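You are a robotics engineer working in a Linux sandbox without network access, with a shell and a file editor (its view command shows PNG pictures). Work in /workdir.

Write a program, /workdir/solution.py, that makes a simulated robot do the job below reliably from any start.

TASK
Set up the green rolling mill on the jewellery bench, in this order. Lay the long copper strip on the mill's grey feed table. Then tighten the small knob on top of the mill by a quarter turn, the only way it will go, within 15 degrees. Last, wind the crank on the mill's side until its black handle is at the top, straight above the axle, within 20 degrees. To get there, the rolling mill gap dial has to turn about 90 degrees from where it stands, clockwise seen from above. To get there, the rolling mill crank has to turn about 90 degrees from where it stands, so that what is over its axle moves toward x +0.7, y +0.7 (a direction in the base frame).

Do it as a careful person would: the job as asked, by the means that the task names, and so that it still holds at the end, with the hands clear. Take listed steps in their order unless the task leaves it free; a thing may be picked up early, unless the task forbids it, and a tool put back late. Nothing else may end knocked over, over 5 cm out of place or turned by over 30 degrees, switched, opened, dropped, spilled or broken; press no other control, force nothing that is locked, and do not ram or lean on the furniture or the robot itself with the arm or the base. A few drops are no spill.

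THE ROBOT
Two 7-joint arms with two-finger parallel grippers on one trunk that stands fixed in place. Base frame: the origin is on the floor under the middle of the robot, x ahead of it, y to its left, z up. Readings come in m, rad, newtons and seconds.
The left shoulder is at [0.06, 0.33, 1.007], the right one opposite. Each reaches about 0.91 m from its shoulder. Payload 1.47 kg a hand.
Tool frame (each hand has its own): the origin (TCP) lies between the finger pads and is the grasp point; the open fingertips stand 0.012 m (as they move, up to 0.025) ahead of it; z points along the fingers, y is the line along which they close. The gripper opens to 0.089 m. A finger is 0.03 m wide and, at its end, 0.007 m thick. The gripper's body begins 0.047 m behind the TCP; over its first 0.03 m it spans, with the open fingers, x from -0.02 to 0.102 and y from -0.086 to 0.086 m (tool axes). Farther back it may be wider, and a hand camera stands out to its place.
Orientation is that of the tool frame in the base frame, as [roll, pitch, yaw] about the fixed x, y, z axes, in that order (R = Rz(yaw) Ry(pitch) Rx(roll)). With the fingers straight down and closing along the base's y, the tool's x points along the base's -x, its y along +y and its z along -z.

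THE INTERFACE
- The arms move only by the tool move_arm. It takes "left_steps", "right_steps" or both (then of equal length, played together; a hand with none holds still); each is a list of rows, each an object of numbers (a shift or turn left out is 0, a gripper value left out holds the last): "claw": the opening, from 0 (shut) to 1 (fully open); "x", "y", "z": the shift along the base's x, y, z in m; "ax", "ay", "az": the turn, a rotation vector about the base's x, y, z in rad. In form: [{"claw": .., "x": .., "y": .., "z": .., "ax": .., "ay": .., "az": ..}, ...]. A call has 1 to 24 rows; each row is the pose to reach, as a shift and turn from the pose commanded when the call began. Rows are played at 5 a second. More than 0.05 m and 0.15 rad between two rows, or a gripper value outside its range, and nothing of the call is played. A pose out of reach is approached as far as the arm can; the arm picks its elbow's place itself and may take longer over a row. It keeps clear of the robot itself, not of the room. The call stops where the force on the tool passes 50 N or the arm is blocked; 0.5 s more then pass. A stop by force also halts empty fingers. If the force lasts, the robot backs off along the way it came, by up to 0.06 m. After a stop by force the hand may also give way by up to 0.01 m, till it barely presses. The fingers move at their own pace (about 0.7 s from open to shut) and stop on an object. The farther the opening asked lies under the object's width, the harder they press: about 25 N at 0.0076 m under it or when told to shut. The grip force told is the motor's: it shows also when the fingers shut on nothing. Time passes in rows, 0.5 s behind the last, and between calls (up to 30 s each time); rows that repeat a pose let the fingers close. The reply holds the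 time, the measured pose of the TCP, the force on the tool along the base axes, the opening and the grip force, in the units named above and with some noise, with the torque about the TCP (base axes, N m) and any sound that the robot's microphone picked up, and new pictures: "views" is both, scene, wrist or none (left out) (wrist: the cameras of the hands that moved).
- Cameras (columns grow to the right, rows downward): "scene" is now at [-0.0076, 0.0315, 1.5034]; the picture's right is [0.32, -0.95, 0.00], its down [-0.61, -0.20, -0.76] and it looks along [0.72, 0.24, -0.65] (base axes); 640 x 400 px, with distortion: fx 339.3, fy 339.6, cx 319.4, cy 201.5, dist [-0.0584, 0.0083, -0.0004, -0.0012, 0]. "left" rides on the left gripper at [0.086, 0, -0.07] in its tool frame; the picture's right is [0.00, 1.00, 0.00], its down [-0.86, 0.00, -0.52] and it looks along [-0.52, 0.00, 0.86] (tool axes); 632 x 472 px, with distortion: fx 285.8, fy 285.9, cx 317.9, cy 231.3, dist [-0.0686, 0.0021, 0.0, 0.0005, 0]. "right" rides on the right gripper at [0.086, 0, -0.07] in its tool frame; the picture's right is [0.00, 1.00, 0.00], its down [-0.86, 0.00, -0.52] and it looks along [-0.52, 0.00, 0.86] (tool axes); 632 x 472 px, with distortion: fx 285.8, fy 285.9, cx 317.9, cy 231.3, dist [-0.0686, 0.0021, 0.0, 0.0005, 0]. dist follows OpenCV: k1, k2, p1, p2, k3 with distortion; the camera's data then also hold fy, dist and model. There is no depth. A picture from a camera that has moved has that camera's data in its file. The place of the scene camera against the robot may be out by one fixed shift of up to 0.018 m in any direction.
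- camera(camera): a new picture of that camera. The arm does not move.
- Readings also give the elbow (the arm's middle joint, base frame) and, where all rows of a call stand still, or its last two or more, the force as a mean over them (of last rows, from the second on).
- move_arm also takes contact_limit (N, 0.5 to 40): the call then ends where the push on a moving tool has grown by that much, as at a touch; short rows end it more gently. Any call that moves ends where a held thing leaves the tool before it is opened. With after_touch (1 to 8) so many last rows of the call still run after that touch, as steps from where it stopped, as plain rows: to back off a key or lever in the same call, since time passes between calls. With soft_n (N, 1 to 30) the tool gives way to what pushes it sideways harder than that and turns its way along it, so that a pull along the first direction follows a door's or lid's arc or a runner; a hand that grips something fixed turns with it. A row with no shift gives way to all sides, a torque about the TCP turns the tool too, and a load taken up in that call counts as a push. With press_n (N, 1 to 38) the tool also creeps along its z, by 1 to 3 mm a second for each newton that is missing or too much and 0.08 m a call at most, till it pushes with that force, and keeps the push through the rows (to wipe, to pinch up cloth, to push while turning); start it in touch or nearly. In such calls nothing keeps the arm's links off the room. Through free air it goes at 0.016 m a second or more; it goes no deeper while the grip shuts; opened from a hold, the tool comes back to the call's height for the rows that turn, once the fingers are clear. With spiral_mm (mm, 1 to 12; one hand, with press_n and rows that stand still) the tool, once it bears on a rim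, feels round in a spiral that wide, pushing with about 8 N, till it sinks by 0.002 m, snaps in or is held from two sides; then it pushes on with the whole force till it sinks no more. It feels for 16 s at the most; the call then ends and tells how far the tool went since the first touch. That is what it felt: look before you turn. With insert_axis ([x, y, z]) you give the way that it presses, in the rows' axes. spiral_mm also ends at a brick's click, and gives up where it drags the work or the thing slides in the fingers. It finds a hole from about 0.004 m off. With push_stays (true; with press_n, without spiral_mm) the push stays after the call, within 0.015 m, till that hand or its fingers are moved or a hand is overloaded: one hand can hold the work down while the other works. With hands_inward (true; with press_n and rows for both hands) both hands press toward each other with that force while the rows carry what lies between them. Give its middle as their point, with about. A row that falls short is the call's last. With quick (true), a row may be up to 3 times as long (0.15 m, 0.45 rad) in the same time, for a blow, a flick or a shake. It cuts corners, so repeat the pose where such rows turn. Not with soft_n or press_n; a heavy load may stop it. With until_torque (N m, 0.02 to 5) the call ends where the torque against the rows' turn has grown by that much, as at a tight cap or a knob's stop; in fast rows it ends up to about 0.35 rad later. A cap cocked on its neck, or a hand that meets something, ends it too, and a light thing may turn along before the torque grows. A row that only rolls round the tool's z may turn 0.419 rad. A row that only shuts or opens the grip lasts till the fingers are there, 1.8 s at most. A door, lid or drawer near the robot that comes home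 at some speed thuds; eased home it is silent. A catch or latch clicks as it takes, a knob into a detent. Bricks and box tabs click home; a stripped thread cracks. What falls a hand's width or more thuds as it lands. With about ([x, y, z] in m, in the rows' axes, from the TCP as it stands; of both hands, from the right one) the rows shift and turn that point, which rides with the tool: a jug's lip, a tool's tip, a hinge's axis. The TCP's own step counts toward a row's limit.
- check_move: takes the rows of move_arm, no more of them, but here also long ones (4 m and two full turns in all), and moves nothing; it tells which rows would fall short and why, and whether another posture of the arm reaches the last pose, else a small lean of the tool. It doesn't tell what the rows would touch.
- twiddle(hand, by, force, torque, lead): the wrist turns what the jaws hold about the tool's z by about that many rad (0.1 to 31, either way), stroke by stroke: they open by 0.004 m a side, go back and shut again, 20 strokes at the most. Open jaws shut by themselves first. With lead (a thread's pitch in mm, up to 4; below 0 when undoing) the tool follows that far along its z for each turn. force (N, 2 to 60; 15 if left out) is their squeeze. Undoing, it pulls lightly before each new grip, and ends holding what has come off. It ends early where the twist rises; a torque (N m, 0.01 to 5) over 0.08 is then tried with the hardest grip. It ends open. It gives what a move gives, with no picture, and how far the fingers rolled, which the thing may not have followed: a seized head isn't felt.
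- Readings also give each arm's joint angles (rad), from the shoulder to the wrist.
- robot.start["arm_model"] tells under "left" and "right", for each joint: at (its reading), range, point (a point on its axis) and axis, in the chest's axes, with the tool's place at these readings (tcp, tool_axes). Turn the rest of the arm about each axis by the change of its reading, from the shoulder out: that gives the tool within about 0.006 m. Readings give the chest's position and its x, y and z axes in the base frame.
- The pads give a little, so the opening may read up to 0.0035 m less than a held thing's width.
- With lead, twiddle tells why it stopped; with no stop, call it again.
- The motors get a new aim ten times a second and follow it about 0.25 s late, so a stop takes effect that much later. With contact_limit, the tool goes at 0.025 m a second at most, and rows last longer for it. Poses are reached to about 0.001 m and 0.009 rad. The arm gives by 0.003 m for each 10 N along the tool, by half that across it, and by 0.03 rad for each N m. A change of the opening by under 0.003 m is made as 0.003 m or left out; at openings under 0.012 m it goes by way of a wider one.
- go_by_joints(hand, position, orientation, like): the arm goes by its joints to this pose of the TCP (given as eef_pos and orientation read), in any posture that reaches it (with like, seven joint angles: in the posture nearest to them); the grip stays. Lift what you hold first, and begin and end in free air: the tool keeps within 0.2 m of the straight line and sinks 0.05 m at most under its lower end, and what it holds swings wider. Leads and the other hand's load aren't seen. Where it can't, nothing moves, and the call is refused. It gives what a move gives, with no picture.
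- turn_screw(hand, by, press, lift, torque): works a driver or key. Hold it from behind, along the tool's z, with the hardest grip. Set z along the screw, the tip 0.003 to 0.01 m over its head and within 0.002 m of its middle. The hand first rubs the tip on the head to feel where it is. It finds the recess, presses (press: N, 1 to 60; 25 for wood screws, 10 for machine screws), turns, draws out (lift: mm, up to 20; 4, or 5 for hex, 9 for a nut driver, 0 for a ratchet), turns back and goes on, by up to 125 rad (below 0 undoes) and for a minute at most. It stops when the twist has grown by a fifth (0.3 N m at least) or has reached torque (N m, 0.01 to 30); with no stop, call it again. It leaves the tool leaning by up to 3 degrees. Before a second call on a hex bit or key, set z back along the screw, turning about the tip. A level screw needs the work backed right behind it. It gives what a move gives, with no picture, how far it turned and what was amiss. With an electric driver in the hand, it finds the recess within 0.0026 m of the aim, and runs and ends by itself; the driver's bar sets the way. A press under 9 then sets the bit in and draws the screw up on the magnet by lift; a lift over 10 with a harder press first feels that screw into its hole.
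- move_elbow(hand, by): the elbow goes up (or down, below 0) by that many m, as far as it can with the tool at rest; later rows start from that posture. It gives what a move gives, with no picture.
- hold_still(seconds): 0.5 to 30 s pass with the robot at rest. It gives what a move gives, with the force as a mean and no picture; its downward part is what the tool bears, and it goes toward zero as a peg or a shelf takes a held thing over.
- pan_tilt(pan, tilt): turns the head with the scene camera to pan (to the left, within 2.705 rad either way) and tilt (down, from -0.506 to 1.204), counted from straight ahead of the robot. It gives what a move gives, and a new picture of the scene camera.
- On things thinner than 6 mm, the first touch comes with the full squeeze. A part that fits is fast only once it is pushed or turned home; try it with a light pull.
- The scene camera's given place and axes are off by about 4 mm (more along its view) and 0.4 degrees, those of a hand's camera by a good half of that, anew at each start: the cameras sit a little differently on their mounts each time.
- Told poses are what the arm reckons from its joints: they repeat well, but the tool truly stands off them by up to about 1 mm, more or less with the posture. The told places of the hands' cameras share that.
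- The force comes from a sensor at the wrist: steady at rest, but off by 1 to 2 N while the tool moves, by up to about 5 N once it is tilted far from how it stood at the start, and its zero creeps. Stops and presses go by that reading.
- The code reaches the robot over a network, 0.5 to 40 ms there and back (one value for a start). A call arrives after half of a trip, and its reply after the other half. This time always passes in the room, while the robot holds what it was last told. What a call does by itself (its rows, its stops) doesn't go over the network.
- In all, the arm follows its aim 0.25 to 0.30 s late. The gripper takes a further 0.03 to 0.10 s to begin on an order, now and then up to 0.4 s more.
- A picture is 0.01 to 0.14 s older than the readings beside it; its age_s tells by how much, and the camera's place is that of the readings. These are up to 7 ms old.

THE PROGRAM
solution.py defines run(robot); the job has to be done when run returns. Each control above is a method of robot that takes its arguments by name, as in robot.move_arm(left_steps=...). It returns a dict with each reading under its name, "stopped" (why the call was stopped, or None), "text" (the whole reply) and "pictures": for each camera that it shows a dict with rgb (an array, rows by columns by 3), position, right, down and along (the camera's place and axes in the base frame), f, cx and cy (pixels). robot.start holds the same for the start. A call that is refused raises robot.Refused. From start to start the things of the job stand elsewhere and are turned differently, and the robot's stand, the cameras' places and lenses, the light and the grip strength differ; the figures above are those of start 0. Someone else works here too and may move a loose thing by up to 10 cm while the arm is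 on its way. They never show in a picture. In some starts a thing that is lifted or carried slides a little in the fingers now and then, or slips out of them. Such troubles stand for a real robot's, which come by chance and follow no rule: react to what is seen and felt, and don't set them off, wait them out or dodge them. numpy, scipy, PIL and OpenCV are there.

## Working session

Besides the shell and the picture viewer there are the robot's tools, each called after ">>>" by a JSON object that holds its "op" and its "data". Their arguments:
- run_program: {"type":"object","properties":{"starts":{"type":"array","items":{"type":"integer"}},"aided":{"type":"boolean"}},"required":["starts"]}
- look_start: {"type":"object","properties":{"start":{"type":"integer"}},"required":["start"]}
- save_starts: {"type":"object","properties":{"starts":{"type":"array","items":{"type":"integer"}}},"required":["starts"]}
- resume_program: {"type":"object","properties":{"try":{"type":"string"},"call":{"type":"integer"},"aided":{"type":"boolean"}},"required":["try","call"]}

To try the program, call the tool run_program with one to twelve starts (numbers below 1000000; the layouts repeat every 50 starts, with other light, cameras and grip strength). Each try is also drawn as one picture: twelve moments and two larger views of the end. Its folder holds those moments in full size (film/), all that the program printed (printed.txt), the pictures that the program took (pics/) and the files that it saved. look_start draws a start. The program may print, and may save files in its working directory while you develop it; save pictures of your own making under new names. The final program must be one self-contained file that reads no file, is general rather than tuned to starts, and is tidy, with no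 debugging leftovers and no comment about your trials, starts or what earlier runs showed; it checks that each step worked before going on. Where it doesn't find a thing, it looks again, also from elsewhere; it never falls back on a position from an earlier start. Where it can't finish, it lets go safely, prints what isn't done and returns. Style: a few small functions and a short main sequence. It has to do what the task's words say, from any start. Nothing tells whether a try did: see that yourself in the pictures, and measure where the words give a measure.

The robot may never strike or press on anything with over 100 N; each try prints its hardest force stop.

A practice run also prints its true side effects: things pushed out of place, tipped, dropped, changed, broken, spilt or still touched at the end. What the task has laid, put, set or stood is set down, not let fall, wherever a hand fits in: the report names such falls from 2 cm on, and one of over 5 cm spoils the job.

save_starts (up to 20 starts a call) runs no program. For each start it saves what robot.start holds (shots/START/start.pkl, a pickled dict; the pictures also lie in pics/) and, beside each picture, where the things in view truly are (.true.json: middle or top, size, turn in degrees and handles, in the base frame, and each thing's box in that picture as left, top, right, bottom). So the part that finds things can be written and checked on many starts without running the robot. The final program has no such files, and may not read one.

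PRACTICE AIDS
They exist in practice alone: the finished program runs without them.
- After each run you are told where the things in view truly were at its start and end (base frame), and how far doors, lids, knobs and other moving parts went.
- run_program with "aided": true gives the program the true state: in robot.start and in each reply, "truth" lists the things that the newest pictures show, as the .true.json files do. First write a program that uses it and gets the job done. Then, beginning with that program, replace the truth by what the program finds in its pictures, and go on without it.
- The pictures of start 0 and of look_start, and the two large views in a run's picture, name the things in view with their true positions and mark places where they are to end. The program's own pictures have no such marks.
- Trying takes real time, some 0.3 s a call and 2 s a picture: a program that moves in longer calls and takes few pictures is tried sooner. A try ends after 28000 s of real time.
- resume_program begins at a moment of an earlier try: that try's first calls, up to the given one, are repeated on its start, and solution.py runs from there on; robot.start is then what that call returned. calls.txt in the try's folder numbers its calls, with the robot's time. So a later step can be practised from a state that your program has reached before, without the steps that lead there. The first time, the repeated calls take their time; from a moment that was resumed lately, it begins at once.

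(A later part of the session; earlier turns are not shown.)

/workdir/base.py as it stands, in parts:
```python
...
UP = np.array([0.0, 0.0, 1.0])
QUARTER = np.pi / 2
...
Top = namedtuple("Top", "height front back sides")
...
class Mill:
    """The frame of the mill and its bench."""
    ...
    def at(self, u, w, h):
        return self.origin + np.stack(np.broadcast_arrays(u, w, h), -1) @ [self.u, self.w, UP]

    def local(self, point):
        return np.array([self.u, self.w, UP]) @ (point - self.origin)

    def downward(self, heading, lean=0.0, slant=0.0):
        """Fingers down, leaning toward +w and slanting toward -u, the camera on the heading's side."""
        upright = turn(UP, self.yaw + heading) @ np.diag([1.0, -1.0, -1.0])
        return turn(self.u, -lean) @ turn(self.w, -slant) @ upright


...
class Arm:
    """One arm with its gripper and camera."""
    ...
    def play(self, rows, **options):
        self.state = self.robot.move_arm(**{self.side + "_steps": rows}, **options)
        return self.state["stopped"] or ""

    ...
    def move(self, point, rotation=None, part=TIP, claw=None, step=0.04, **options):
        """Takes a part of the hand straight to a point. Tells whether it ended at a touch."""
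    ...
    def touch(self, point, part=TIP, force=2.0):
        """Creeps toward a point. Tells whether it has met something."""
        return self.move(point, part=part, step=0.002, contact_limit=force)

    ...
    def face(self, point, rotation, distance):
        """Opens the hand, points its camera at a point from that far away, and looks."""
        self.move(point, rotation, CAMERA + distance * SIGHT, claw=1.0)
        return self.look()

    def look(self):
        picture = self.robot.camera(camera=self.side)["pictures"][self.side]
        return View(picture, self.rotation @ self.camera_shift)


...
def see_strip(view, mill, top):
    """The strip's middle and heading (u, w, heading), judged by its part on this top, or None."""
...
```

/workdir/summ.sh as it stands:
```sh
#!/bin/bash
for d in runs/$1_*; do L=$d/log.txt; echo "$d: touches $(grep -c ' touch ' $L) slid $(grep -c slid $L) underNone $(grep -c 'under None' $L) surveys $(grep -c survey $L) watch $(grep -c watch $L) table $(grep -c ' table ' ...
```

>>> {"op": "run_program", "data": {"starts": [16,26,27,28,29,30,31,32,33,34,35], "aided": true}}

```text
start 16: the program ran to its end; ended at 214 s after 142 calls; force stops 0; side effects: none; picture: runs/023_start16/film.png
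truly, at the start (base frame, m): copper strip middle [0.297, 0.529, 0.861], turned 33.0 degrees; rolling mill feed table top [0.611, 0.229, 0.945], turned -45.0 degrees; rolling mill gap dial middle [0.658, 0.276, 1.047], turned to 0.0 degrees (shut 0.0, open 210.0); rolling mill crank middle [0.733, 0.157, 0.922], turned to 90.0 degrees (shut 0.0, open 360.0)
truly, at the end (base frame, m): copper strip middle [0.607, 0.224, 0.946], turned -51.0 degrees; rolling mill feed table top [0.611, 0.229, 0.945], turned -45.0 degrees; rolling mill gap dial middle [0.658, 0.276, 1.047], turned to 89.3 degrees (shut 0.0, open 210.0); rolling mill crank middle [0.754, 0.178, 0.953], turned to 179.2 degrees (shut 0.0, open 360.0); thread tension dial middle [0.206, -0.843, 0.998], turned to 90.0 degrees (shut 0.0, open 180.0); sewing machine start button middle [0.21, -0.847, 0.95], slid to -0.0 (shut 0.0, open 0.002); steel bench block middle [0.382, 0.707, 0.875], turned -45.0 degrees; nylon jaw pliers middle [0.428, 0.449, 0.865], turned 57.0 degrees
truly, parts that move: rolling mill gap dial turns from 0 (shut) to 210 (open) degrees: 0 at the start, 0 to 89.6 on the way, 89.3 at the end; rolling mill crank turns from 0 (shut) to 360 (open) degrees: 90 at the start, 89.9 to 179.2 on the way, 179.2 at the end; upper roller bearings slides from 0 (shut) to 1 (open) mm: -0.2 at the start, -0.2 to 0.1 on the way, 0.1 at the end; upper mill roller turns from 0 (shut) to 360 (open) degrees: 30 at the start, 30 to 59.7 on the way, 59.7 at the end; lower mill roller turns from 0 (shut) to 360 (open) degrees: -30 at the start, -59.7 to -30 on the way, -59.7 at the end; nylon jaw pliers jaw turns from 0 (shut) to 24 (open) degrees: 0 at the start, 0 to 0 on the way, 0 at the end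; bangle drawer slides from 0 (shut) to 332 (open) mm: 0 at the start, 0 to 0 on the way, 0 at the end; work lamp switch slides from 0 (shut) to 2 (open) mm: -0 at the start, -0 to -0 on the way, -0 at the end
DONE

start 26: the program ran to its end; ended at 191 s after 128 calls; force stops 0; side effects: none; picture: runs/023_start26/film.png
truly, at the start (base frame, m): copper strip middle [0.248, 0.565, 0.861], turned -21.0 degrees; rolling mill feed table top [0.576, 0.194, 0.945], turned -45.0 degrees; rolling mill gap dial middle [0.622, 0.24, 1.047], turned to 0.0 degrees (shut 0.0, open 210.0); rolling mill crank middle [0.698, 0.121, 0.922], turned to 90.0 degrees (shut 0.0, open 360.0)
truly, at the end (base frame, m): copper strip middle [0.573, 0.189, 0.946], turned -52.0 degrees; rolling mill feed table top [0.576, 0.194, 0.945], turned -45.0 degrees; rolling mill gap dial middle [0.622, 0.24, 1.047], turned to 90.2 degrees (shut 0.0, open 210.0); rolling mill crank middle [0.718, 0.142, 0.953], turned to 176.3 degrees (shut 0.0, open 360.0); steel bench block middle [0.347, 0.672, 0.875], turned -45.0 degrees; thread tension dial middle [0.171, -0.878, 0.998], turned to 90.0 degrees (shut 0.0, open 180.0); brass blank middle [0.41, 0.594, 0.861], turned 45.0 degrees; nylon jaw pliers middle [0.392, 0.413, 0.865], turned 57.0 degrees; resin pendant middle [0.446, 0.53, 0.863], turned -45.0 degrees
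truly, parts that move: rolling mill gap dial turns from 0 (shut) to 210 (open) degrees: 0 at the start, 0 to 90.2 on the way, 90.2 at the end; rolling mill crank turns from 0 (shut) to 360 (open) degrees: 90 at the start, 89.9 to 176.3 on the way, 176.3 at the end; upper roller bearings slides from 0 (shut) to 1 (open) mm: -0.2 at the start, -0.2 to 0.1 on the way, 0.1 at the end; upper mill roller turns from 0 (shut) to 360 (open) degrees: 30 at the start, 30 to 58.8 on the way, 58.8 at the end; lower mill roller turns from 0 (shut) to 360 (open) degrees: -30 at the start, -58.8 to -30 on the way, -58.8 at the end; nylon jaw pliers jaw turns from 0 (shut) to 24 (open) degrees: 0 at the start, 0 to 0 on the way, 0 at the end; bangle drawer slides from 0 (shut) to 332 (open) mm: 0 at the start, 0 to 0 on the way, 0 at the end; work lamp switch slides from 0 (shut) to 2 (open) mm: -0 at the start, -0 to -0 on the way, -0 at the end
DONE

start 27: the program ran to its end; ended at 190 s after 129 calls; force stops 0; side effects: none; picture: runs/023_start27/film.png
truly, at the start (base frame, m): copper strip middle [0.342, 0.545, 0.861], turned 146.0 degrees; rolling mill feed table top [0.611, 0.229, 0.945], turned -45.0 degrees; rolling mill gap dial middle [0.658, 0.276, 1.047], turned to 0.0 degrees (shut 0.0, open 210.0); rolling mill crank middle [0.733, 0.157, 0.922], turned to 90.0 degrees (shut 0.0, open 360.0)
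truly, at the end (base frame, m): copper strip middle [0.609, 0.227, 0.946], turned 133.0 degrees; rolling mill feed table top [0.611, 0.229, 0.945], turned -45.0 degrees; rolling mill gap dial middle [0.658, 0.276, 1.047], turned to 90.1 degrees (shut 0.0, open 210.0); rolling mill crank middle [0.754, 0.178, 0.953], turned to 178.8 degrees (shut 0.0, open 360.0); thread tension dial middle [0.206, -0.843, 0.998], turned to 90.0 degrees (shut 0.0, open 180.0); sewing machine start button middle [0.21, -0.847, 0.95], slid to -0.0 (shut 0.0, open 0.002); steel bench block middle [0.382, 0.707, 0.875], turned -45.0 degrees; nylon jaw pliers middle [0.428, 0.449, 0.865], turned 57.0 degrees
truly, parts that move: rolling mill gap dial turns from 0 (shut) to 210 (open) degrees: 0 at the start, 0 to 90.1 on the way, 90.1 at the end; rolling mill crank turns from 0 (shut) to 360 (open) degrees: 90 at the start, 89.9 to 178.8 on the way, 178.8 at the end; upper roller bearings slides from 0 (shut) to 1 (open) mm: -0.2 at the start, -0.2 to 0.1 on the way, 0.1 at the end; upper mill roller turns from 0 (shut) to 360 (open) degrees: 30 at the start, 30 to 59.6 on the way, 59.6 at the end; lower mill roller turns from 0 (shut) to 360 (open) degrees: -30 at the start, -59.6 to -30 on the way, -59.6 at the end; nylon jaw pliers jaw turns from 0 (shut) to 24 (open) degrees: 0 at the start, 0 to 0 on the way, 0 at the end; bangle drawer slides from 0 (shut) to 332 (open) mm: 0 at the start, 0 to 0 on the way, 0 at the end; work lamp switch slides from 0 (shut) to 2 (open) mm: -0 at the start, -0 to -0 on the way, -0 at the end
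DONE

start 28: the program ran to its end; ended at 229 s after 142 calls; force stops 0; side effects: none; picture: runs/023_start28/film.png
truly, at the start (base frame, m): copper strip middle [0.341, 0.638, 0.861], turned 66.0 degrees; rolling mill feed table top [0.646, 0.264, 0.945], turned -45.0 degrees; rolling mill gap dial middle [0.693, 0.311, 1.047], turned to 0.0 degrees (shut 0.0, open 210.0); rolling mill crank middle [0.768, 0.192, 0.922], turned to 90.0 degrees (shut 0.0, open 360.0)
truly, at the end (base frame, m): copper strip middle [0.645, 0.262, 0.946], turned 137.0 degrees; rolling mill feed table top [0.646, 0.264, 0.945], turned -45.0 degrees; rolling mill gap dial middle [0.693, 0.311, 1.047], turned to 87.9 degrees (shut 0.0, open 210.0); rolling mill crank middle [0.79, 0.214, 0.953], turned to 179.2 degrees (shut 0.0, open 360.0); thread tension dial middle [0.241, -0.807, 0.998], turned to 90.0 degrees (shut 0.0, open 180.0); sewing machine start button middle [0.246, -0.811, 0.95], slid to -0.0 (shut 0.0, open 0.002)
truly, parts that move: rolling mill gap dial turns from 0 (shut) to 210 (open) degrees: 0 at the start, 0 to 87.9 on the way, 87.9 at the end; rolling mill crank turns from 0 (shut) to 360 (open) degrees: 90 at the start, 89.7 to 179.2 on the way, 179.2 at the end; upper roller bearings slides from 0 (shut) to 1 (open) mm: -0.2 at the start, -0.2 to 0.1 on the way, 0.1 at the end; upper mill roller turns from 0 (shut) to 360 (open) degrees: 30 at the start, 29.9 to 59.7 on the way, 59.7 at the end; lower mill roller turns from 0 (shut) to 360 (open) degrees: -30 at the start, -59.7 to -29.9 on the way, -59.7 at the end; nylon jaw pliers jaw turns from 0 (shut) to 24 (open) degrees: 0 at the start, 0 to 0 on the way, 0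 at the end; bangle drawer slides from 0 (shut) to 332 (open) mm: 0 at the start, 0 to 0 on the way, 0 at the end; work lamp switch slides from 0 (shut) to 2 (open) mm: -0 at the start, -0 to -0 on the way, -0 at the end
DONE

start 29: the program ran to its end; ended at 245 s after 149 calls; force stops 0; side effects: none; picture: runs/023_start29/film.png
truly, at the start (base frame, m): copper strip middle [0.498, 0.111, 0.861], turned -143.0 degrees; rolling mill feed table top [0.544, -0.32, 0.945], turned -90.0 degrees; rolling mill gap dial middle [0.61, -0.32, 1.047], turned to 0.0 degrees (shut 0.0, open 210.0); rolling mill crank middle [0.579, -0.457, 0.922], turned to 90.0 degrees (shut 0.0, open 360.0)
truly, at the end (base frame, m): copper strip middle [0.543, -0.319, 0.946], turned -88.0 degrees; rolling mill feed table top [0.544, -0.32, 0.945], turned -90.0 degrees; rolling mill gap dial middle [0.61, -0.32, 1.047], turned to 90.1 degrees (shut 0.0, open 210.0); rolling mill crank middle [0.61, -0.457, 0.953], turned to 179.1 degrees (shut 0.0, open 360.0)
truly, parts that move: rolling mill gap dial turns from 0 (shut) to 210 (open) degrees: 0 at the start, 0 to 90.1 on the way, 90.1 at the end; rolling mill crank turns from 0 (shut) to 360 (open) degrees: 90 at the start, 89.9 to 179.1 on the way, 179.1 at the end; upper roller bearings slides from 0 (shut) to 1 (open) mm: -0.2 at the start, -0.2 to 0.1 on the way, 0.1 at the end; upper mill roller turns from 0 (shut) to 360 (open) degrees: 30 at the start, 30 to 59.7 on the way, 59.7 at the end; lower mill roller turns from 0 (shut) to 360 (open) degrees: -30 at the start, -59.7 to -30 on the way, -59.7 at the end; nylon jaw pliers jaw turns from 0 (shut) to 24 (open) degrees: 0 at the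 start, 0 to 0 on the way, 0 at the end; bangle drawer slides from 0 (shut) to 332 (open) mm: 0 at the start, 0 to 0 on the way, 0 at the end; work lamp switch slides from 0 (shut) to 2 (open) mm: -0 at the start, -0 to -0 on the way, -0 at the end
DONE

start 30: the program ran to its end; ended at 210 s after 136 calls; force stops 0; side effects: none; picture: runs/023_start30/film.png
truly, at the start (base frame, m): copper strip middle [0.288, 0.709, 0.861], turned -96.0 degrees; rolling mill feed table top [0.646, 0.264, 0.945], turned -45.0 degrees; rolling mill gap dial middle [0.693, 0.311, 1.047], turned to 0.0 degrees (shut 0.0, open 210.0); rolling mill crank middle [0.768, 0.192, 0.922], turned to 90.0 degrees (shut 0.0, open 360.0)
truly, at the end (base frame, m): copper strip middle [0.645, 0.262, 0.946], turned -45.0 degrees; rolling mill feed table top [0.646, 0.264, 0.945], turned -45.0 degrees; rolling mill gap dial middle [0.693, 0.311, 1.047], turned to 90.5 degrees (shut 0.0, open 210.0); rolling mill crank middle [0.789, 0.213, 0.953], turned to 178.2 degrees (shut 0.0, open 360.0); thread tension dial middle [0.241, -0.807, 0.998], turned to 90.0 degrees (shut 0.0, open 180.0); sewing machine start button middle [0.246, -0.811, 0.95], slid to -0.0 (shut 0.0, open 0.002)
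truly, parts that move: rolling mill gap dial turns from 0 (shut) to 210 (open) degrees: 0 at the start, 0 to 90.5 on the way, 90.5 at the end; rolling mill crank turns from 0 (shut) to 360 (open) degrees: 90 at the start, 89.5 to 178.2 on the way, 178.2 at the end; upper roller bearings slides from 0 (shut) to 1 (open) mm: -0.2 at the start, -0.2 to 0.1 on the way, 0.1 at the end; upper mill roller turns from 0 (shut) to 360 (open) degrees: 30 at the start, 29.8 to 59.4 on the way, 59.4 at the end; lower mill roller turns from 0 (shut) to 360 (open) degrees: -30 at the start, -59.4 to -29.8 on the way, -59.4 at the end; nylon jaw pliers jaw turns from 0 (shut) to 24 (open) degrees: 0 at the start, 0 to 0 on the way, 0 at the end; bangle drawer slides from 0 (shut) to 332 (open) mm: 0 at the start, 0 to 0 on the way, 0 at the end; work lamp switch slides from 0 (shut) to 2 (open) mm: -0 at the start, -0 to -0 on the way, -0 at the end
DONE

start 31: the program ran to its end; ended at 255 s after 163 calls; force stops 1, the hardest at 50 N; side effects: none; picture: runs/023_start31/film.png
truly, at the start (base frame, m): copper strip middle [0.304, 0.621, 0.861], turned -117.0 degrees; rolling mill feed table top [0.611, 0.229, 0.945], turned -45.0 degrees; rolling mill gap dial middle [0.658, 0.276, 1.047], turned to 0.0 degrees (shut 0.0, open 210.0); rolling mill crank middle [0.733, 0.157, 0.922], turned to 90.0 degrees (shut 0.0, open 360.0)
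truly, at the end (base frame, m): copper strip middle [0.608, 0.225, 0.946], turned -43.0 degrees; rolling mill feed table top [0.611, 0.229, 0.945], turned -45.0 degrees; rolling mill gap dial middle [0.658, 0.276, 1.047], turned to 89.0 degrees (shut 0.0, open 210.0); rolling mill crank middle [0.754, 0.178, 0.953], turned to 179.0 degrees (shut 0.0, open 360.0); thread tension dial middle [0.206, -0.843, 0.998], turned to 90.0 degrees (shut 0.0, open 180.0); sewing machine start button middle [0.21, -0.847, 0.95], slid to -0.0 (shut 0.0, open 0.002); steel bench block middle [0.382, 0.707, 0.875], turned -45.0 degrees; nylon jaw pliers middle [0.428, 0.449, 0.865], turned 57.0 degrees
truly, parts that move: rolling mill gap dial turns from 0 (shut) to 210 (open) degrees: 0 at the start, 0 to 90 on the way, 89 at the end; rolling mill crank turns from 0 (shut) to 360 (open) degrees: 90 at the start, 89.9 to 179 on the way, 179 at the end; upper roller bearings slides from 0 (shut) to 1 (open) mm: -0.2 at the start, -0.2 to 0.1 on the way, 0.1 at the end; upper mill roller turns from 0 (shut) to 360 (open) degrees: 30 at the start, 30 to 59.7 on the way, 59.7 at the end; lower mill roller turns from 0 (shut) to 360 (open) degrees: -30 at the start, -59.7 to -30 on the way, -59.7 at the end; nylon jaw pliers jaw turns from 0 (shut) to 24 (open) degrees: 0 at the start, 0 to 0 on the way, 0 at the end; work lamp switch slides from 0 (shut) to 2 (open) mm: -0 at the start, -0 to -0 on the way, -0 at the end; bangle drawer slides from 0 (shut) to 332 (open) mm: 0 at the start, 0 to 0 on the way, 0 at the end
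Traceback (most recent call last):
  File "solution.py", line 626, in persist
    if step(*arguments):
       ~~~~^^^^^^^^^^^^
  File "solution.py", line 537, in lay_strip
    bring_strip(left, right, mill)
    ~~~~~~~~~~~^^^^^^^^^^^^^^^^^^^
  File "solution.py", line 512, in bring_strip
    pick_up(left, right, mill, *slide_to_edge(left, mill))
                                ~~~~~~~~~~~~~^^^^^^^^^^^^
  File "solution.py", line 457, in slide_to_edge
    strip = drag(arm, mill, bench, strip, goal, mill.downward(heading), spin=spin)
  File "solution.py", line 418, in drag
    arm.move(arm.tip + shift, turn(UP, spin or 0) @ rotation, step=0.012, **press)
    ~~~~~~~~^^^^^^^^^^^^^^^^^^^^^^^^^^^^^^^^^^^^^^^^^^^^^^^^^^^^^^^^^^^^^^^^^^^^^^
  File "solution.py", line 152, in move
    raise Failure(stopped)
<run_path>.Failure: stopped in row 2 (left hand): the force on the tool passed its limit at 50 N (the readings are from after the stop); the commanded pose is now the measured one
DONE

start 32: the program ran to its end; ended at 265 s after 158 calls; force stops 0; side effects: none; picture: runs/023_start32/film.png
truly, at the start (base frame, m): copper strip middle [0.414, 0.619, 0.861], turned -115.0 degrees; rolling mill feed table top [0.682, 0.229, 0.945], turned -45.0 degrees; rolling mill gap dial middle [0.728, 0.276, 1.047], turned to 0.0 degrees (shut 0.0, open 210.0); rolling mill crank middle [0.804, 0.157, 0.922], turned to 90.0 degrees (shut 0.0, open 360.0)
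truly, at the end (base frame, m): copper strip middle [0.681, 0.227, 0.946], turned -43.0 degrees; rolling mill feed table top [0.682, 0.229, 0.945], turned -45.0 degrees; rolling mill gap dial middle [0.728, 0.276, 1.047], turned to 90.6 degrees (shut 0.0, open 210.0); rolling mill crank middle [0.825, 0.178, 0.953], turned to 178.6 degrees (shut 0.0, open 360.0); thread tension dial middle [0.277, -0.843, 0.998], turned to 90.0 degrees (shut 0.0, open 180.0); sewing machine start button middle [0.281, -0.847, 0.95], slid to -0.0 (shut 0.0, open 0.002)
truly, parts that move: rolling mill gap dial turns from 0 (shut) to 210 (open) degrees: 0 at the start, 0 to 90.6 on the way, 90.6 at the end; rolling mill crank turns from 0 (shut) to 360 (open) degrees: 90 at the start, 89.9 to 178.6 on the way, 178.6 at the end; upper roller bearings slides from 0 (shut) to 1 (open) mm: -0.2 at the start, -0.2 to 0.1 on the way, 0.1 at the end; upper mill roller turns from 0 (shut) to 360 (open) degrees: 30 at the start, 30 to 59.5 on the way, 59.5 at the end; lower mill roller turns from 0 (shut) to 360 (open) degrees: -30 at the start, -59.5 to -30 on the way, -59.5 at the end; nylon jaw pliers jaw turns from 0 (shut) to 24 (open) degrees: 0 at the start, 0 to 0 on the way, 0 at the end; work lamp switch slides from 0 (shut) to 2 (open) mm: -0 at the start, -0 to -0 on the way, -0 at the end; bangle drawer slides from 0 (shut) to 332 (open) mm: 0 at the start, 0 to 0 on the way, 0 at the end
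DONE

start 33: the program ran to its end; ended at 237 s after 154 calls; force stops 0; side effects: none; picture: runs/023_start33/film.png
truly, at the start (base frame, m): copper strip middle [0.289, 0.628, 0.861], turned 160.0 degrees; rolling mill feed table top [0.611, 0.229, 0.945], turned -45.0 degrees; rolling mill gap dial middle [0.658, 0.276, 1.047], turned to 0.0 degrees (shut 0.0, open 210.0); rolling mill crank middle [0.733, 0.157, 0.922], turned to 90.0 degrees (shut 0.0, open 360.0)
truly, at the end (base frame, m): copper strip middle [0.609, 0.226, 0.946], turned 136.0 degrees; rolling mill feed table top [0.611, 0.229, 0.945], turned -45.0 degrees; rolling mill gap dial middle [0.658, 0.276, 1.047], turned to 90.0 degrees (shut 0.0, open 210.0); rolling mill crank middle [0.754, 0.178, 0.953], turned to 179.3 degrees (shut 0.0, open 360.0); thread tension dial middle [0.206, -0.843, 0.998], turned to 90.0 degrees (shut 0.0, open 180.0); sewing machine start button middle [0.21, -0.847, 0.95], slid to -0.0 (shut 0.0, open 0.002); steel bench block middle [0.382, 0.707, 0.875], turned -45.0 degrees; nylon jaw pliers middle [0.428, 0.449, 0.865], turned 57.0 degrees
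truly, parts that move: rolling mill gap dial turns from 0 (shut) to 210 (open) degrees: 0 at the start, 0 to 90.2 on the way, 90 at the end; rolling mill crank turns from 0 (shut) to 360 (open) degrees: 90 at the start, 89.9 to 179.3 on the way, 179.3 at the end; upper roller bearings slides from 0 (shut) to 1 (open) mm: -0.2 at the start, -0.2 to 0.1 on the way, 0.1 at the end; upper mill roller turns from 0 (shut) to 360 (open) degrees: 30 at the start, 30 to 59.8 on the way, 59.8 at the end; lower mill roller turns from 0 (shut) to 360 (open) degrees: -30 at the start, -59.8 to -30 on the way, -59.8 at the end; nylon jaw pliers jaw turns from 0 (shut) to 24 (open) degrees: 0 at the start, 0 to 0 on the way, 0 at the end; bangle drawer slides from 0 (shut) to 332 (open) mm: 0 at the start, 0 to 0 on the way, 0 at the end; work lamp switch slides from 0 (shut) to 2 (open) mm: -0 at the start, -0 to -0 on the way, -0 at the end
Traceback (most recent call last):
  File "solution.py", line 626, in persist
    if step(*arguments):
       ~~~~^^^^^^^^^^^^
  File "solution.py", line 537, in lay_strip
    bring_strip(left, right, mill)
    ~~~~~~~~~~~^^^^^^^^^^^^^^^^^^^
  File "solution.py", line 512, in bring_strip
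    pick_up(left, right, mill, *slide_to_edge(left, mill))
    ~~~~~~~^^^^^^^^^^^^^^^^^^^^^^^^^^^^^^^^^^^^^^^^^^^^^^^
  File "solution.py", line 481, in pick_up
    right.swing(mill.at(u - 0.1, edge - 0.06, 0.14), level, CORNER, PINCH_POSTURE)
    ~~~~~~~~~~~^^^^^^^^^^^^^^^^^^^^^^^^^^^^^^^^^^^^^^^^^^^^^^^^^^^^^^^^^^^^^^^^^^^
  File "solution.py", line 170, in swing
    self.state = self.robot.go_by_joints(
                 ~~~~~~~~~~~~~~~~~~~~~~~^
  File "solution.py", line 669, in g
    x=f(**k);G['n']+=1;G['last']=x if 'time' in x else G['last']
Refused: it found no way there; nothing moved
DONE

start 34: the program ran to its end; ended at 314 s after 193 calls; force stops 0; side effects: none; picture: runs/023_start34/film.png
truly, at the start (base frame, m): copper strip middle [0.201, 0.602, 0.861], turned 32.0 degrees; rolling mill feed table top [0.611, 0.229, 0.945], turned -45.0 degrees; rolling mill gap dial middle [0.658, 0.276, 1.047], turned to 0.0 degrees (shut 0.0, open 210.0); rolling mill crank middle [0.733, 0.157, 0.922], turned to 90.0 degrees (shut 0.0, open 360.0)
truly, at the end (base frame, m): copper strip middle [0.609, 0.224, 0.946], turned -45.0 degrees; rolling mill feed table top [0.611, 0.229, 0.945], turned -45.0 degrees; rolling mill gap dial middle [0.658, 0.276, 1.047], turned to 90.2 degrees (shut 0.0, open 210.0); rolling mill crank middle [0.754, 0.178, 0.953], turned to 178.4 degrees (shut 0.0, open 360.0); thread tension dial middle [0.206, -0.843, 0.998], turned to 90.0 degrees (shut 0.0, open 180.0); sewing machine start button middle [0.21, -0.847, 0.95], slid to -0.0 (shut 0.0, open 0.002); steel bench block middle [0.382, 0.707, 0.875], turned -45.0 degrees; nylon jaw pliers middle [0.428, 0.449, 0.865], turned 57.0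 degrees
truly, parts that move: rolling mill gap dial turns from 0 (shut) to 210 (open) degrees: 0 at the start, 0 to 90.2 on the way, 90.2 at the end; rolling mill crank turns from 0 (shut) to 360 (open) degrees: 90 at the start, 89.1 to 178.4 on the way, 178.4 at the end; upper roller bearings slides from 0 (shut) to 1 (open) mm: -0.2 at the start, -0.2 to 0.1 on the way, 0.1 at the end; upper mill roller turns from 0 (shut) to 360 (open) degrees: 30 at the start, 29.7 to 59.5 on the way, 59.5 at the end; lower mill roller turns from 0 (shut) to 360 (open) degrees: -30 at the start, -59.5 to -29.7 on the way, -59.5 at the end; nylon jaw pliers jaw turns from 0 (shut) to 24 (open) degrees: 0 at the start, 0 to 0 on the way, 0 at the end; bangle drawer slides from 0 (shut) to 332 (open) mm: 0 at the start, 0 to 0 on the way, 0 at the end; work lamp switch slides from 0 (shut) to 2 (open) mm: -0 at the start, -0 to -0 on the way, -0 at the end
DONE

start 35: the program ran to its end; ended at 229 s after 144 calls; force stops 0; side effects: none; picture: runs/023_start35/film.png
truly, at the start (base frame, m): copper strip middle [0.339, 0.568, 0.861], turned -111.0 degrees; rolling mill feed table top [0.611, 0.229, 0.945], turned -45.0 degrees; rolling mill gap dial middle [0.658, 0.276, 1.047], turned to 0.0 degrees (shut 0.0, open 210.0); rolling mill crank middle [0.733, 0.157, 0.922], turned to 90.0 degrees (shut 0.0, open 360.0)
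truly, at the end (base frame, m): copper strip middle [0.608, 0.226, 0.946], turned -45.0 degrees; rolling mill feed table top [0.611, 0.229, 0.945], turned -45.0 degrees; rolling mill gap dial middle [0.658, 0.276, 1.047], turned to 89.9 degrees (shut 0.0, open 210.0); rolling mill crank middle [0.754, 0.178, 0.953], turned to 178.6 degrees (shut 0.0, open 360.0); thread tension dial middle [0.206, -0.843, 0.998], turned to 90.0 degrees (shut 0.0, open 180.0); sewing machine start button middle [0.21, -0.847, 0.95], slid to -0.0 (shut 0.0, open 0.002); steel bench block middle [0.382, 0.707, 0.875], turned -45.0 degrees; nylon jaw pliers middle [0.428, 0.449, 0.865], turned 57.0 degrees
truly, parts that move: rolling mill gap dial turns from 0 (shut) to 210 (open) degrees: 0 at the start, 0 to 89.9 on the way, 89.9 at the end; rolling mill crank turns from 0 (shut) to 360 (open) degrees: 90 at the start, 90 to 178.6 on the way, 178.6 at the end; upper roller bearings slides from 0 (shut) to 1 (open) mm: -0.2 at the start, -0.2 to 0.1 on the way, 0.1 at the end; upper mill roller turns from 0 (shut) to 360 (open) degrees: 30 at the start, 30 to 59.5 on the way, 59.5 at the end; lower mill roller turns from 0 (shut) to 360 (open) degrees: -30 at the start, -59.5 to -30 on the way, -59.5 at the end; nylon jaw pliers jaw turns from 0 (shut) to 24 (open) degrees: 0 at the start, 0 to 0 on the way, 0 at the end; work lamp switch slides from 0 (shut) to 2 (open) mm: -0 at the start, -0 to -0 on the way, -0 at the end; bangle drawer slides from 0 (shut) to 332 (open) mm: 0 at the start, 0 to 0 on the way, 0 at the end
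DONE
```

```bash
cd /workdir && ./summ.sh 023
```

```text
runs/023_start16: touches 6 slid 5 underNone 2 surveys 1 watch 1 table 5 ridge 2 crank 2 stop 0 sound 0 mishap 0 dock (327 -129 -4) w   0.0011
runs/023_start26: touches 4 slid 4 underNone 0 surveys 1 watch 1 table 5 ridge 2 crank 2 stop 0 sound 0 mishap 0 dock (336 -127 -6) w   0.0012
runs/023_start27: touches 4 slid 4 underNone 0 surveys 1 watch 1 table 5 ridge 2 crank 2 stop 0 sound 0 mishap 0 dock (328 -130 0) w   0.0013
runs/023_start28: touches 6 slid 5 underNone 2 surveys 1 watch 1 table 5 ridge 2 crank 2 stop 0 sound 0 mishap 0 dock (331 -127 2) w   0.001
runs/023_start29: touches 7 slid 5 underNone 4 surveys 1 watch 1 table 5 ridge 2 crank 2 stop 0 sound 0 mishap 0 dock (332 -125 2) w   0.0013
runs/023_start30: touches 5 slid 5 underNone 0 surveys 1 watch 1 table 5 ridge 2 crank 2 stop 0 sound 0 mishap 0 dock (333 -129 0) w   0.0012
runs/023_start31: touches 7 slid 5 underNone 2 surveys 2 watch 1 table 7 ridge 2 crank 2 stop 1 sound 0 mishap 1 dock (331 -128 2) w   0.0012
runs/023_start32: touches 8 slid 5 underNone 5 surveys 1 watch 1 table 5 ridge 2 crank 2 stop 0 sound 0 mishap 0 dock (332 -130 4) w   0.0012
runs/023_start33: touches 5 slid 5 underNone 0 surveys 2 watch 1 table 7 ridge 2 crank 2 stop 0 sound 0 mishap 1 dock (329 -128 0) w   0.0013
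runs/023_start34: touches 9 slid 8 underNone 2 surveys 2 watch 2 table 7 ridge 2 crank 2 stop 0 sound 0 mishap 0 dock (326 -127 0) w   0.0013
runs/023_start35: touches 6 slid 5 underNone 2 surveys 1 watch 1 table 5 ridge 2 crank 2 stop 0 sound 0 mishap 0 dock (327 -128 0) w   0.0014
```

```bash
cd /workdir && sed -n 4,26p runs/023_start31/log.txt | cut -c1-170; grep -n -B6 -A3 MISHAP runs/023_start33/log.txt | cut -c1-170; grep "watch\|edge" runs/023_start34/log.txt | cut -c1-170
```

```text
19 25.3 survey (493 -6 -72) sc 0.95/0.95 -0.1398 TRUE (494 -5 -72) h 1 tilt 0
21 28.7 hover (494 -5 -72) sc 0.91/0.91 TRUE (494 -5 -72) h 1 tilt 0
21 28.7 plan [355.  -84.8] 0.135
23 39.2 touch left tip [493.6, -4.3, -0.7] F [0.0, -0.4, 0.5] w 0.0528 q [-0.65, -0.18, -0.22, 2.49, -0.05, 0.84, 0.27]
24 39.2 under None TRUE (494 -5 -72) h 1 tilt 0
27 45.2 hover (494 -5 -72) sc 0.91/0.91 TRUE (494 -5 -72) h 1 tilt 0
27 45.2 plan [355.  -84.8] 0.135
29 55.7 touch left tip [494.5, -4.4, -0.7] F [-0.3, -0.3, 0.2] w 0.0528 q [-0.62, -0.18, -0.25, 2.49, -0.06, 0.83, 0.28]
30 55.7 under None TRUE (494 -5 -72) h 1 tilt 0
32 61.6 slid left tip [355.5, -82.3, -1.5] F [-0.8, 2.3, 6.8] w 0.0536 q [-0.6, -0.41, 0.16, 2.69, 0.08, 0.85, 1.69]
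35 67.9 hover (362 -82 -8) sc 0.91/0.91 TRUE (362 -82 -8) h 1 tilt 0
35 67.9 plan [330.  -84.8] 0.058
38 76.5 touch left tip [361.9, -80.8, -0.8] F [-0.4, -0.2, 1.0] w 0.0528 q [0.03, -0.45, -0.5, 2.68, -0.27, 0.89, -1.17]
39 76.5 under (361 -81 -8) sc 0.67/0.95 TRUE (362 -82 -8) h 1 tilt 0
   STOP 79.8 stopped in row 2 (left hand): the force on the tool passed its limit at 50 N (the readings are from after the stop); the commanded pose is now the mea
41 79.8 MISHAP
48 88.9 table None TRUE (362 -81 -8) h 1 tilt 0
50 91.5 table None TRUE (362 -81 -8) h 1 tilt 0
54 96.7 survey (361 -82 -8) sc 0.84/0.84 -0.14 TRUE (362 -81 -8) h 1 tilt 0
56 99.6 hover (361 -81 -8) sc 0.89/0.89 TRUE (362 -81 -8) h 1 tilt 0
56 99.6 plan [330. -85.] 0.059
58 107.8 touch left tip [361.4, -80.9, -0.9] F [0.1, -0.1, 0.4] w 0.0528 q [-0.29, -0.41, -0.18, 2.69, -0.09, 0.86, -1.32]
59 107.8 under (361 -81 -8) sc 0.67/0.97 TRUE (362 -82 -8) h 1 tilt 0
21-46 78.4 plan [325.  -85.7] 0.017
22-48 86.4 touch left tip [328.6, -105.8, 0.8] F [0.5, 0.2, 0.6] w 0.0 q [-0.17, -0.44, -0.17, 2.71, -0.1, 0.88, -1.05]
23-49 86.4 under (328 -123 0) sc 0.38/0.79 TRUE (329 -123 1) h 1 tilt 0
24-51 89.9 slid left tip [328.3, -112.0, 0.9] F [-0.5, 1.1, 7.4] w 0.0 q [-0.17, -0.48, -0.16, 2.74, -0.1, 0.87, -1.04]
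25-54 91.9 hover (328 -129 0) sc 0.57/0.90 TRUE (329 -128 1) h 1 tilt 0
26-54 91.9 plan [325.  -85.7] 0.012
27:56 97.9 MISHAP
28-62 106.6 table None TRUE (329 -128 1) h 1 tilt 0
29-64 109.5 table None TRUE (329 -128 1) h 1 tilt 0
30-68 114.8 survey (328 -129 0) sc 0.51/0.81 -0.1409 TRUE (329 -128 1) h 1 tilt 0
67 122.1 edge right tip [342.5, -151.1, 1.5] F [-0.3, 0.0, 0.7] w 0.0267 q [0.55, 1.07, 0.71, 1.52, 2.0, 0.71, 1.8] [ 333.9 -138.8    1.6]
69 122.9 watch (335 -52 -4) sc 0.80/0.80 TRUE (335 -53 -5) h 1 tilt 0
116 209.5 edge right tip [337.9, -150.9, 1.3] F [-0.9, -0.3, 1.0] w 0.0267 q [0.55, 1.06, 0.7, 1.52, 2.01, 0.72, 1.81] [ 329.3 -138.7    1.3]
118 210.2 watch (326 -127 0) sc 0.54/0.84 TRUE (325 -126 -0) h 1 tilt 0
126 222.6 edge right tip [11.1, -131.6, 88.4] F [-1.2, -0.5, 0.4] w 0.0013 q [0.09, 0.86, 0.53, 1.53, 1.48, 1.1, 2.36] [   2.5 -119.3   88.4]
```

```bash
cd /workdir && sed -n 38,43p runs/023_start31/calls.txt; cat base.py > solution.py && cat >> solution.py <<'EOF'

def run(robot):
    left = Arm(robot, "left")
    mill = Mill(0.658, 0.276, np.radians(45))
    def show():
        s = left.state
        print(s["time"], (mill.local(left.tip) * 1000).round(1), s["left_wrist_force"], s["left_wrist_torque"], left.opening, s["left_joint angles"], s["left_elbow"], s["left_orientation"], s["stopped"])
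    show()
    print(robot.start["text"][:900])
    left.state = robot.hold_still(seconds=0.5); show()
    left.look()
EOF
```

```text
38 76.5 s move_arm
39 76.5 s camera
40 79.0 s move_arm
41 79.8 s move_arm
42 81.0 s move_arm
43 82.0 s move_arm
```

>>> {"op": "resume_program", "data": {"try": "023_start31", "call": 41}}

```text
start 31: the program ran to its end; ended at 81 s after 2 calls; force stops 1, the hardest at 50 N; side effects: copper strip is still touched; picture: runs/024_start31/film.png
truly, at the start (base frame, m): copper strip middle [0.304, 0.621, 0.861], turned -117.0 degrees; rolling mill feed table top [0.611, 0.229, 0.945], turned -45.0 degrees; rolling mill gap dial middle [0.658, 0.276, 1.047], turned to 0.0 degrees (shut 0.0, open 210.0); rolling mill crank middle [0.733, 0.157, 0.922], turned to 90.0 degrees (shut 0.0, open 360.0)
truly, at the end (base frame, m): copper strip middle [0.344, 0.474, 0.861], turned -53.0 degrees; rolling mill feed table top [0.611, 0.229, 0.945], turned -45.0 degrees; rolling mill gap dial middle [0.658, 0.276, 1.047], turned to 0.0 degrees (shut 0.0, open 210.0); rolling mill crank middle [0.733, 0.157, 0.922], turned to 90.0 degrees (shut 0.0, open 360.0); nylon jaw pliers middle [0.428, 0.449, 0.865], turned 57.0 degrees; nylon jaw pliers jaw middle [0.441, 0.425, 0.865], turned to 0.0 degrees (shut 0.0, open 24.0); resin pendant middle [0.481, 0.566, 0.863], turned -45.0 degrees; resin pendant middle [0.523, 0.523, 0.863], turned -45.0 degrees; brass blank middle [0.446, 0.629, 0.861], turned 45.0 degrees; steel bench block middle [0.382, 0.707, 0.875], turned -45.0 degrees; copper offcut middle [0.587, 0.403, 0.861], turned 54.0 degrees; wire drawer middle [0.289, 0.713, 0.736], slid to 0.0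 (shut 0.0, open 0.332); copper offcut middle [0.647, 0.421, 0.861], turned 51.0 degrees; bangle drawer middle [0.621, 0.381, 0.736], slid to 0.0 (shut 0.0, open 0.332); resin bottle middle [0.679, 0.509, 0.91], turned -45.0 degrees; lower mill roller middle [0.658, 0.276, 0.923], turned to -30.0 degrees (shut 0.0, open 360.0)
truly, parts that move: rolling mill gap dial turns from 0 (shut) to 210 (open) degrees: 0 at the start, 0 to 0 on the way, 0 at the end; rolling mill crank turns from 0 (shut) to 360 (open) degrees: 90 at the start, 90 to 90 on the way, 90 at the end; upper roller bearings slides from 0 (shut) to 1 (open) mm: -0.2 at the start, -0.2 to -0.2 on the way, -0.2 at the end; upper mill roller turns from 0 (shut) to 360 (open) degrees: 30 at the start, 30 to 30 on the way, 30 at the end; lower mill roller turns from 0 (shut) to 360 (open) degrees: -30 at the start, -30 to -30 on the way, -30 at the end; nylon jaw pliers jaw turns from 0 (shut) to 24 (open) degrees: 0 at the start, 0 to 0 on the way, 0 at the end; work lamp switch slides from 0 (shut) to 2 (open) mm: -0 at the start, -0 to -0 on the way, -0 at the end; coil winder crank turns from 0 (shut) to 360 (open) degrees: -0 at the start, -0 to -0 on the way, -0 at the end
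79.8 [360.6 -80.5  -1. ] [0.2, 0.0, 0.6] [-0.02, 0.0, 0.01] 0.0528 [0.028, -0.447, -0.496, 2.679, -0.271, 0.88, -1.166] [-0.024, 0.357, 1.2911] [-3.142, 0.0, -0.914] stopped in row 2 (left hand): the force on the tool passed its limit at 50 N (the readings are from after the stop); the commanded pose is now the measured one
time: 79.8
left_eef_pos: [0.3461, 0.474, 0.8835]
left_orientation: [-3.142, 0.0, -0.914]
left_wrist_force: [0.2, 0.0, 0.6]
left_wrist_torque: [-0.02, 0.0, 0.01]
left_gripper_width: 0.0528
left_gripper_force: 0.2
left_joint angles: [0.028, -0.447, -0.496, 2.679, -0.271, 0.88, -1.166]
left_elbow: [-0.024, 0.357, 1.2911]
right_eef_pos: [0.2297, -0.55, 1.2514]
right_orientation: [-3.14, 0.004, 0.003]
right_wrist_force: [0.2, -0.2, 0.2]
right_wrist_torque: [0.03, 0.04, 0.0]
right_gripper_width: 0.0888
right_gripper_force: 0.1
right_joint angles: [-0.866, -0.457, -0.026, 1.625, -0.014, 1.976, -0.899]
right_elbow: [0.0061, -0.268, 1.293]
left joints allow a turn about the tool's z of: [2.443, -5.236]
chest position: [0.0001, -0.0, 1.0069]
chest axes: [[1.0, 0.0, 0.0], [0.0, 1.0, 0.0], [0.0, 0.0, 1.0]]
head pan, tilt: [0.002, 0.698]
stops so far: 1, the hardest at 50 N
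stopped in row 2 (left han
80.8 [360.6 -80.6  -0.9] [0.0, -0.1, 0.0] [0.01, 0.0, 0.0] 0.0528 [0.028, -0.447, -0.496, 2.679, -0.271, 0.88, -1.166] [-0.024, 0.357, 1.2911] [-3.142, 0.0, -0.914] None
```

>>> {"op": "resume_program", "data": {"try": "017_start16", "call": 20}}

```text
start 16: the program ran to its end; ended at 30 s after 2 calls; force stops 1, the hardest at 50 N; side effects: copper strip is still touched; picture: runs/025_start16/film.png
truly, at the start (base frame, m): copper strip middle [0.297, 0.529, 0.861], turned 33.0 degrees; rolling mill feed table top [0.611, 0.229, 0.945], turned -45.0 degrees; rolling mill gap dial middle [0.658, 0.276, 1.047], turned to 0.0 degrees (shut 0.0, open 210.0); rolling mill crank middle [0.733, 0.157, 0.922], turned to 90.0 degrees (shut 0.0, open 360.0)
truly, at the end (base frame, m): copper strip middle [0.297, 0.529, 0.861], turned 33.0 degrees; rolling mill feed table top [0.611, 0.229, 0.945], turned -45.0 degrees; rolling mill gap dial middle [0.658, 0.276, 1.047], turned to 0.0 degrees (shut 0.0, open 210.0); rolling mill crank middle [0.733, 0.157, 0.922], turned to 90.0 degrees (shut 0.0, open 360.0); nylon jaw pliers middle [0.428, 0.449, 0.865], turned 57.0 degrees; nylon jaw pliers jaw middle [0.441, 0.425, 0.865], turned to 0.0 degrees (shut 0.0, open 24.0); brass blank middle [0.446, 0.629, 0.861], turned 45.0 degrees; resin pendant middle [0.481, 0.566, 0.863], turned -45.0 degrees; resin pendant middle [0.523, 0.523, 0.863], turned -45.0 degrees; wire drawer middle [0.289, 0.713, 0.736], slid to 0.0 (shut 0.0, open 0.332); copper offcut middle [0.587, 0.403, 0.861], turned 54.0 degrees; copper offcut middle [0.647, 0.421, 0.861], turned 51.0 degrees; resin bottle middle [0.679, 0.509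, 0.91], turned -45.0 degrees; bangle drawer middle [0.621, 0.381, 0.736], slid to 0.0 (shut 0.0, open 0.332); thread tension dial middle [0.206, -0.843, 0.998], turned to 90.0 degrees (shut 0.0, open 180.0); resin lamp short cure button middle [0.644, 0.714, 0.947], slid to -0.0 (shut 0.0, open 0.002)
truly, parts that move: rolling mill gap dial turns from 0 (shut) to 210 (open) degrees: 0 at the start, 0 to 0 on the way, 0 at the end; rolling mill crank turns from 0 (shut) to 360 (open) degrees: 90 at the start, 90 to 90 on the way, 90 at the end; nylon jaw pliers jaw turns from 0 (shut) to 24 (open) degrees: 0 at the start, 0 to 0 on the way, 0 at the end; wire drawer slides from 0 (shut) to 332 (open) mm: 0 at the start, 0 to 0 on the way, 0 at the end; thread tension dial turns from 0 (shut) to 180 (open) degrees: 90 at the start, 90 to 90 on the way, 90 at the end; bangle drawer slides from 0 (shut) to 332 (open) mm: 0 at the start, 0 to 0 on the way, 0 at the end; resin lamp short cure button slides from 0 (shut) to 2 (open) mm: -0 at the start, -0 to -0 on the way, -0 at the end
29.2 [434.1 -77.3  -1.1] [0.4, 0.4, 0.2] [-0.05, 0.08, 0.01] 0.0529 [-0.682, -0.443, -0.016, 2.723, -0.009, 0.859, -0.122] [-0.0012, 0.281, 1.2939] [-3.142, -0.004, 0.569] stopped in row 1 (left hand): the force on the tool passed its limit at 50 N (the readings are from after the stop); the commanded pose is now the measured one
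time: 29.2
left_eef_pos: [0.2963, 0.5283, 0.8834]
left_orientation: [-3.142, -0.004, 0.569]
left_wrist_force: [0.4, 0.4, 0.2]
left_wrist_torque: [-0.05, 0.08, 0.01]
left_gripper_width: 0.0529
left_gripper_force: 0.0
left_joint angles: [-0.682, -0.443, -0.016, 2.723, -0.009, 0.859, -0.122]
left_elbow: [-0.0012, 0.281, 1.2939]
right_eef_pos: [0.2299, -0.5497, 1.2514]
right_orientation: [3.142, -0.005, -0.004]
right_wrist_force: [-0.2, 0.6, 0.1]
right_wrist_torque: [-0.09, -0.03, 0.0]
right_gripper_width: 0.0888
right_gripper_force: 0.1
right_joint angles: [-0.867, -0.463, -0.028, 1.632, -0.01, 1.969, -0.894]
right_elbow: [0.0049, -0.267, 1.293]
left joints allow a turn about the tool's z of: [3.84, -4.014]
chest position: [-0.0002, 0.0, 1.0071]
chest axes: [[1.0, 0.0, 0.0], [0.0, 1.0, 0.0], [0.0, 0.0, 1.0]]
head pan, tilt: [-0.002, 0.7]
stops so far: 1, the hardest at 50 N
stopped in row 1
30.2 [434.2 -77.1  -1.2] [0.4, 0.3, 0.4] [-0.04, 0.06, 0.01] 0.0529 [-0.684, -0.445, -0.016, 2.724, -0.009, 0.859, -0.122] [-0.0012, 0.281, 1.2939] [-3.142, -0.004, 0.569] None
```

```bash
cd /workdir && cat > stress.py <<'EOF'

def run(robot):
    left = Arm(robot, "left")
    mill = Mill(0.658, 0.276, np.radians(45))
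    bench = Top(0.0, -0.14, 0.1, (0.3, 0.6))
    rng = np.random.default_rng(1)
    strip = np.array([0.362, -0.082, 0.0])
    n = 0
    for i in range(NUM):
        if i % 5 == 0:
            left.move(left.tip + 0.04 * UP)
            strip = see_strip(left.face(mill.at(*strip[:2], 0), mill.downward(-QUARTER), 0.19), mill, bench)
            left.move(mill.at(*strip[:2], 0.012), mill.downward(strip[2] - QUARTER), claw=CLAW)
        goal = np.array([rng.uniform(0.38, 0.46), rng.uniform(-0.07, -0.03), rng.uniform(-0.4, 0.4)])
        phase = "touch"
        try:
            left.touch(mill.at(*strip[:2], -0.007))
            phase = "press"
            press = {"press_n": FORCE, "insert_axis": [0, 0, -1]}
            left.play([{}] * 3, **press)
            phase = "slide"
            left.move(left.tip + mill.at(*goal[:2], 0) - mill.at(*strip[:2], 0), mill.downward(goal[2] - QUARTER), step=0.012, **press)
            strip = goal
        except Failure as f:
            t = left.state["text"]
            print(i, phase, str(f)[:40], t[t.index("stops so far"):][:45].replace("\n", " "), (mill.local(left.tip) * 1000).round(1))
            strip[:2] = mill.local(left.tip)[:2]
        left.move(left.tip + 0.008 * UP)
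EOF
(cat base.py; echo "NUM, CLAW, FORCE = 150, 0.6, 7"; cat stress.py) > solution.py
```

```text
(no output)
```

>>> {"op": "resume_program", "data": {"try": "023_start31", "call": 41}}

```text
start 31: the program ran to its end; ended at 902 s after 721 calls; force stops 3, the hardest at 50 N; side effects: none; picture: runs/026_start31/film.png
truly, at the start (base frame, m): copper strip middle [0.304, 0.621, 0.861], turned -117.0 degrees; rolling mill feed table top [0.611, 0.229, 0.945], turned -45.0 degrees; rolling mill gap dial middle [0.658, 0.276, 1.047], turned to 0.0 degrees (shut 0.0, open 210.0); rolling mill crank middle [0.733, 0.157, 0.922], turned to 90.0 degrees (shut 0.0, open 360.0)
truly, at the end (base frame, m): copper strip middle [0.317, 0.574, 0.861], turned -57.0 degrees; rolling mill feed table top [0.611, 0.229, 0.945], turned -45.0 degrees; rolling mill gap dial middle [0.658, 0.276, 1.047], turned to 0.0 degrees (shut 0.0, open 210.0); rolling mill crank middle [0.733, 0.157, 0.922], turned to 90.0 degrees (shut 0.0, open 360.0); brass blank middle [0.446, 0.629, 0.861], turned 45.0 degrees; steel bench block middle [0.382, 0.707, 0.875], turned -45.0 degrees; resin pendant middle [0.481, 0.566, 0.863], turned -45.0 degrees; nylon jaw pliers middle [0.428, 0.449, 0.865], turned 57.0 degrees; nylon jaw pliers jaw middle [0.441, 0.425, 0.865], turned to 0.0 degrees (shut 0.0, open 24.0); wire drawer middle [0.289, 0.713, 0.736], slid to 0.0 (shut 0.0, open 0.332); resin pendant middle [0.523, 0.523, 0.863], turned -45.0 degrees; rouge bar middle [0.283, 0.848, 0.872], turned 55.0 degrees; chasing hammer middle [0.127, 0.802, 0.873], turned 133.0 degrees; copper offcut middle [0.587, 0.403, 0.861], turned 54.0 degrees; buffing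 motor switch middle [0.38, 0.889, 0.89], slid to -0.0 (shut 0.0, open 0.002); buffing mop middle [0.52, 0.852, 0.975], turned to 0.0 degrees (shut 0.0, open 360.0)
truly, parts that move: rolling mill gap dial turns from 0 (shut) to 210 (open) degrees: 0 at the start, 0 to 0 on the way, 0 at the end; rolling mill crank turns from 0 (shut) to 360 (open) degrees: 90 at the start, 90 to 90 on the way, 90 at the end; nylon jaw pliers jaw turns from 0 (shut) to 24 (open) degrees: 0 at the start, 0 to 0 on the way, 0 at the end; wire drawer slides from 0 (shut) to 332 (open) mm: 0 at the start, 0 to 0 on the way, 0 at the end; bangle drawer slides from 0 (shut) to 332 (open) mm: 0 at the start, 0 to 0 on the way, 0 at the end; lower mill roller turns from 0 (shut) to 360 (open) degrees: -30 at the start, -30 to -30 on the way, -30 at the end; resin lamp short cure button slides from 0 (shut) to 2 (open) mm: -0 at the start, -0 to -0 on the way, -0 at the end; thread tension dial turns from 0 (shut) to 180 (open) degrees: 90 at the start, 90 to 90 on the way, 90 at the end
25 slide stopped in row 2 (left hand): the force  stops so far: 2, the hardest at 50 N stopped  [450.8 -41.9  -0.6]
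27 slide stopped in row 2 (left hand): the force  stops so far: 3, the hardest at 50 N stopped  [446.9 -33.9  -0.8]
```

```bash
cd /workdir && (cat base.py; echo "NUM, CLAW, FORCE = 400, 0.6, 4"; cat stress.py) > solution.py
```

```text
(no output)
```

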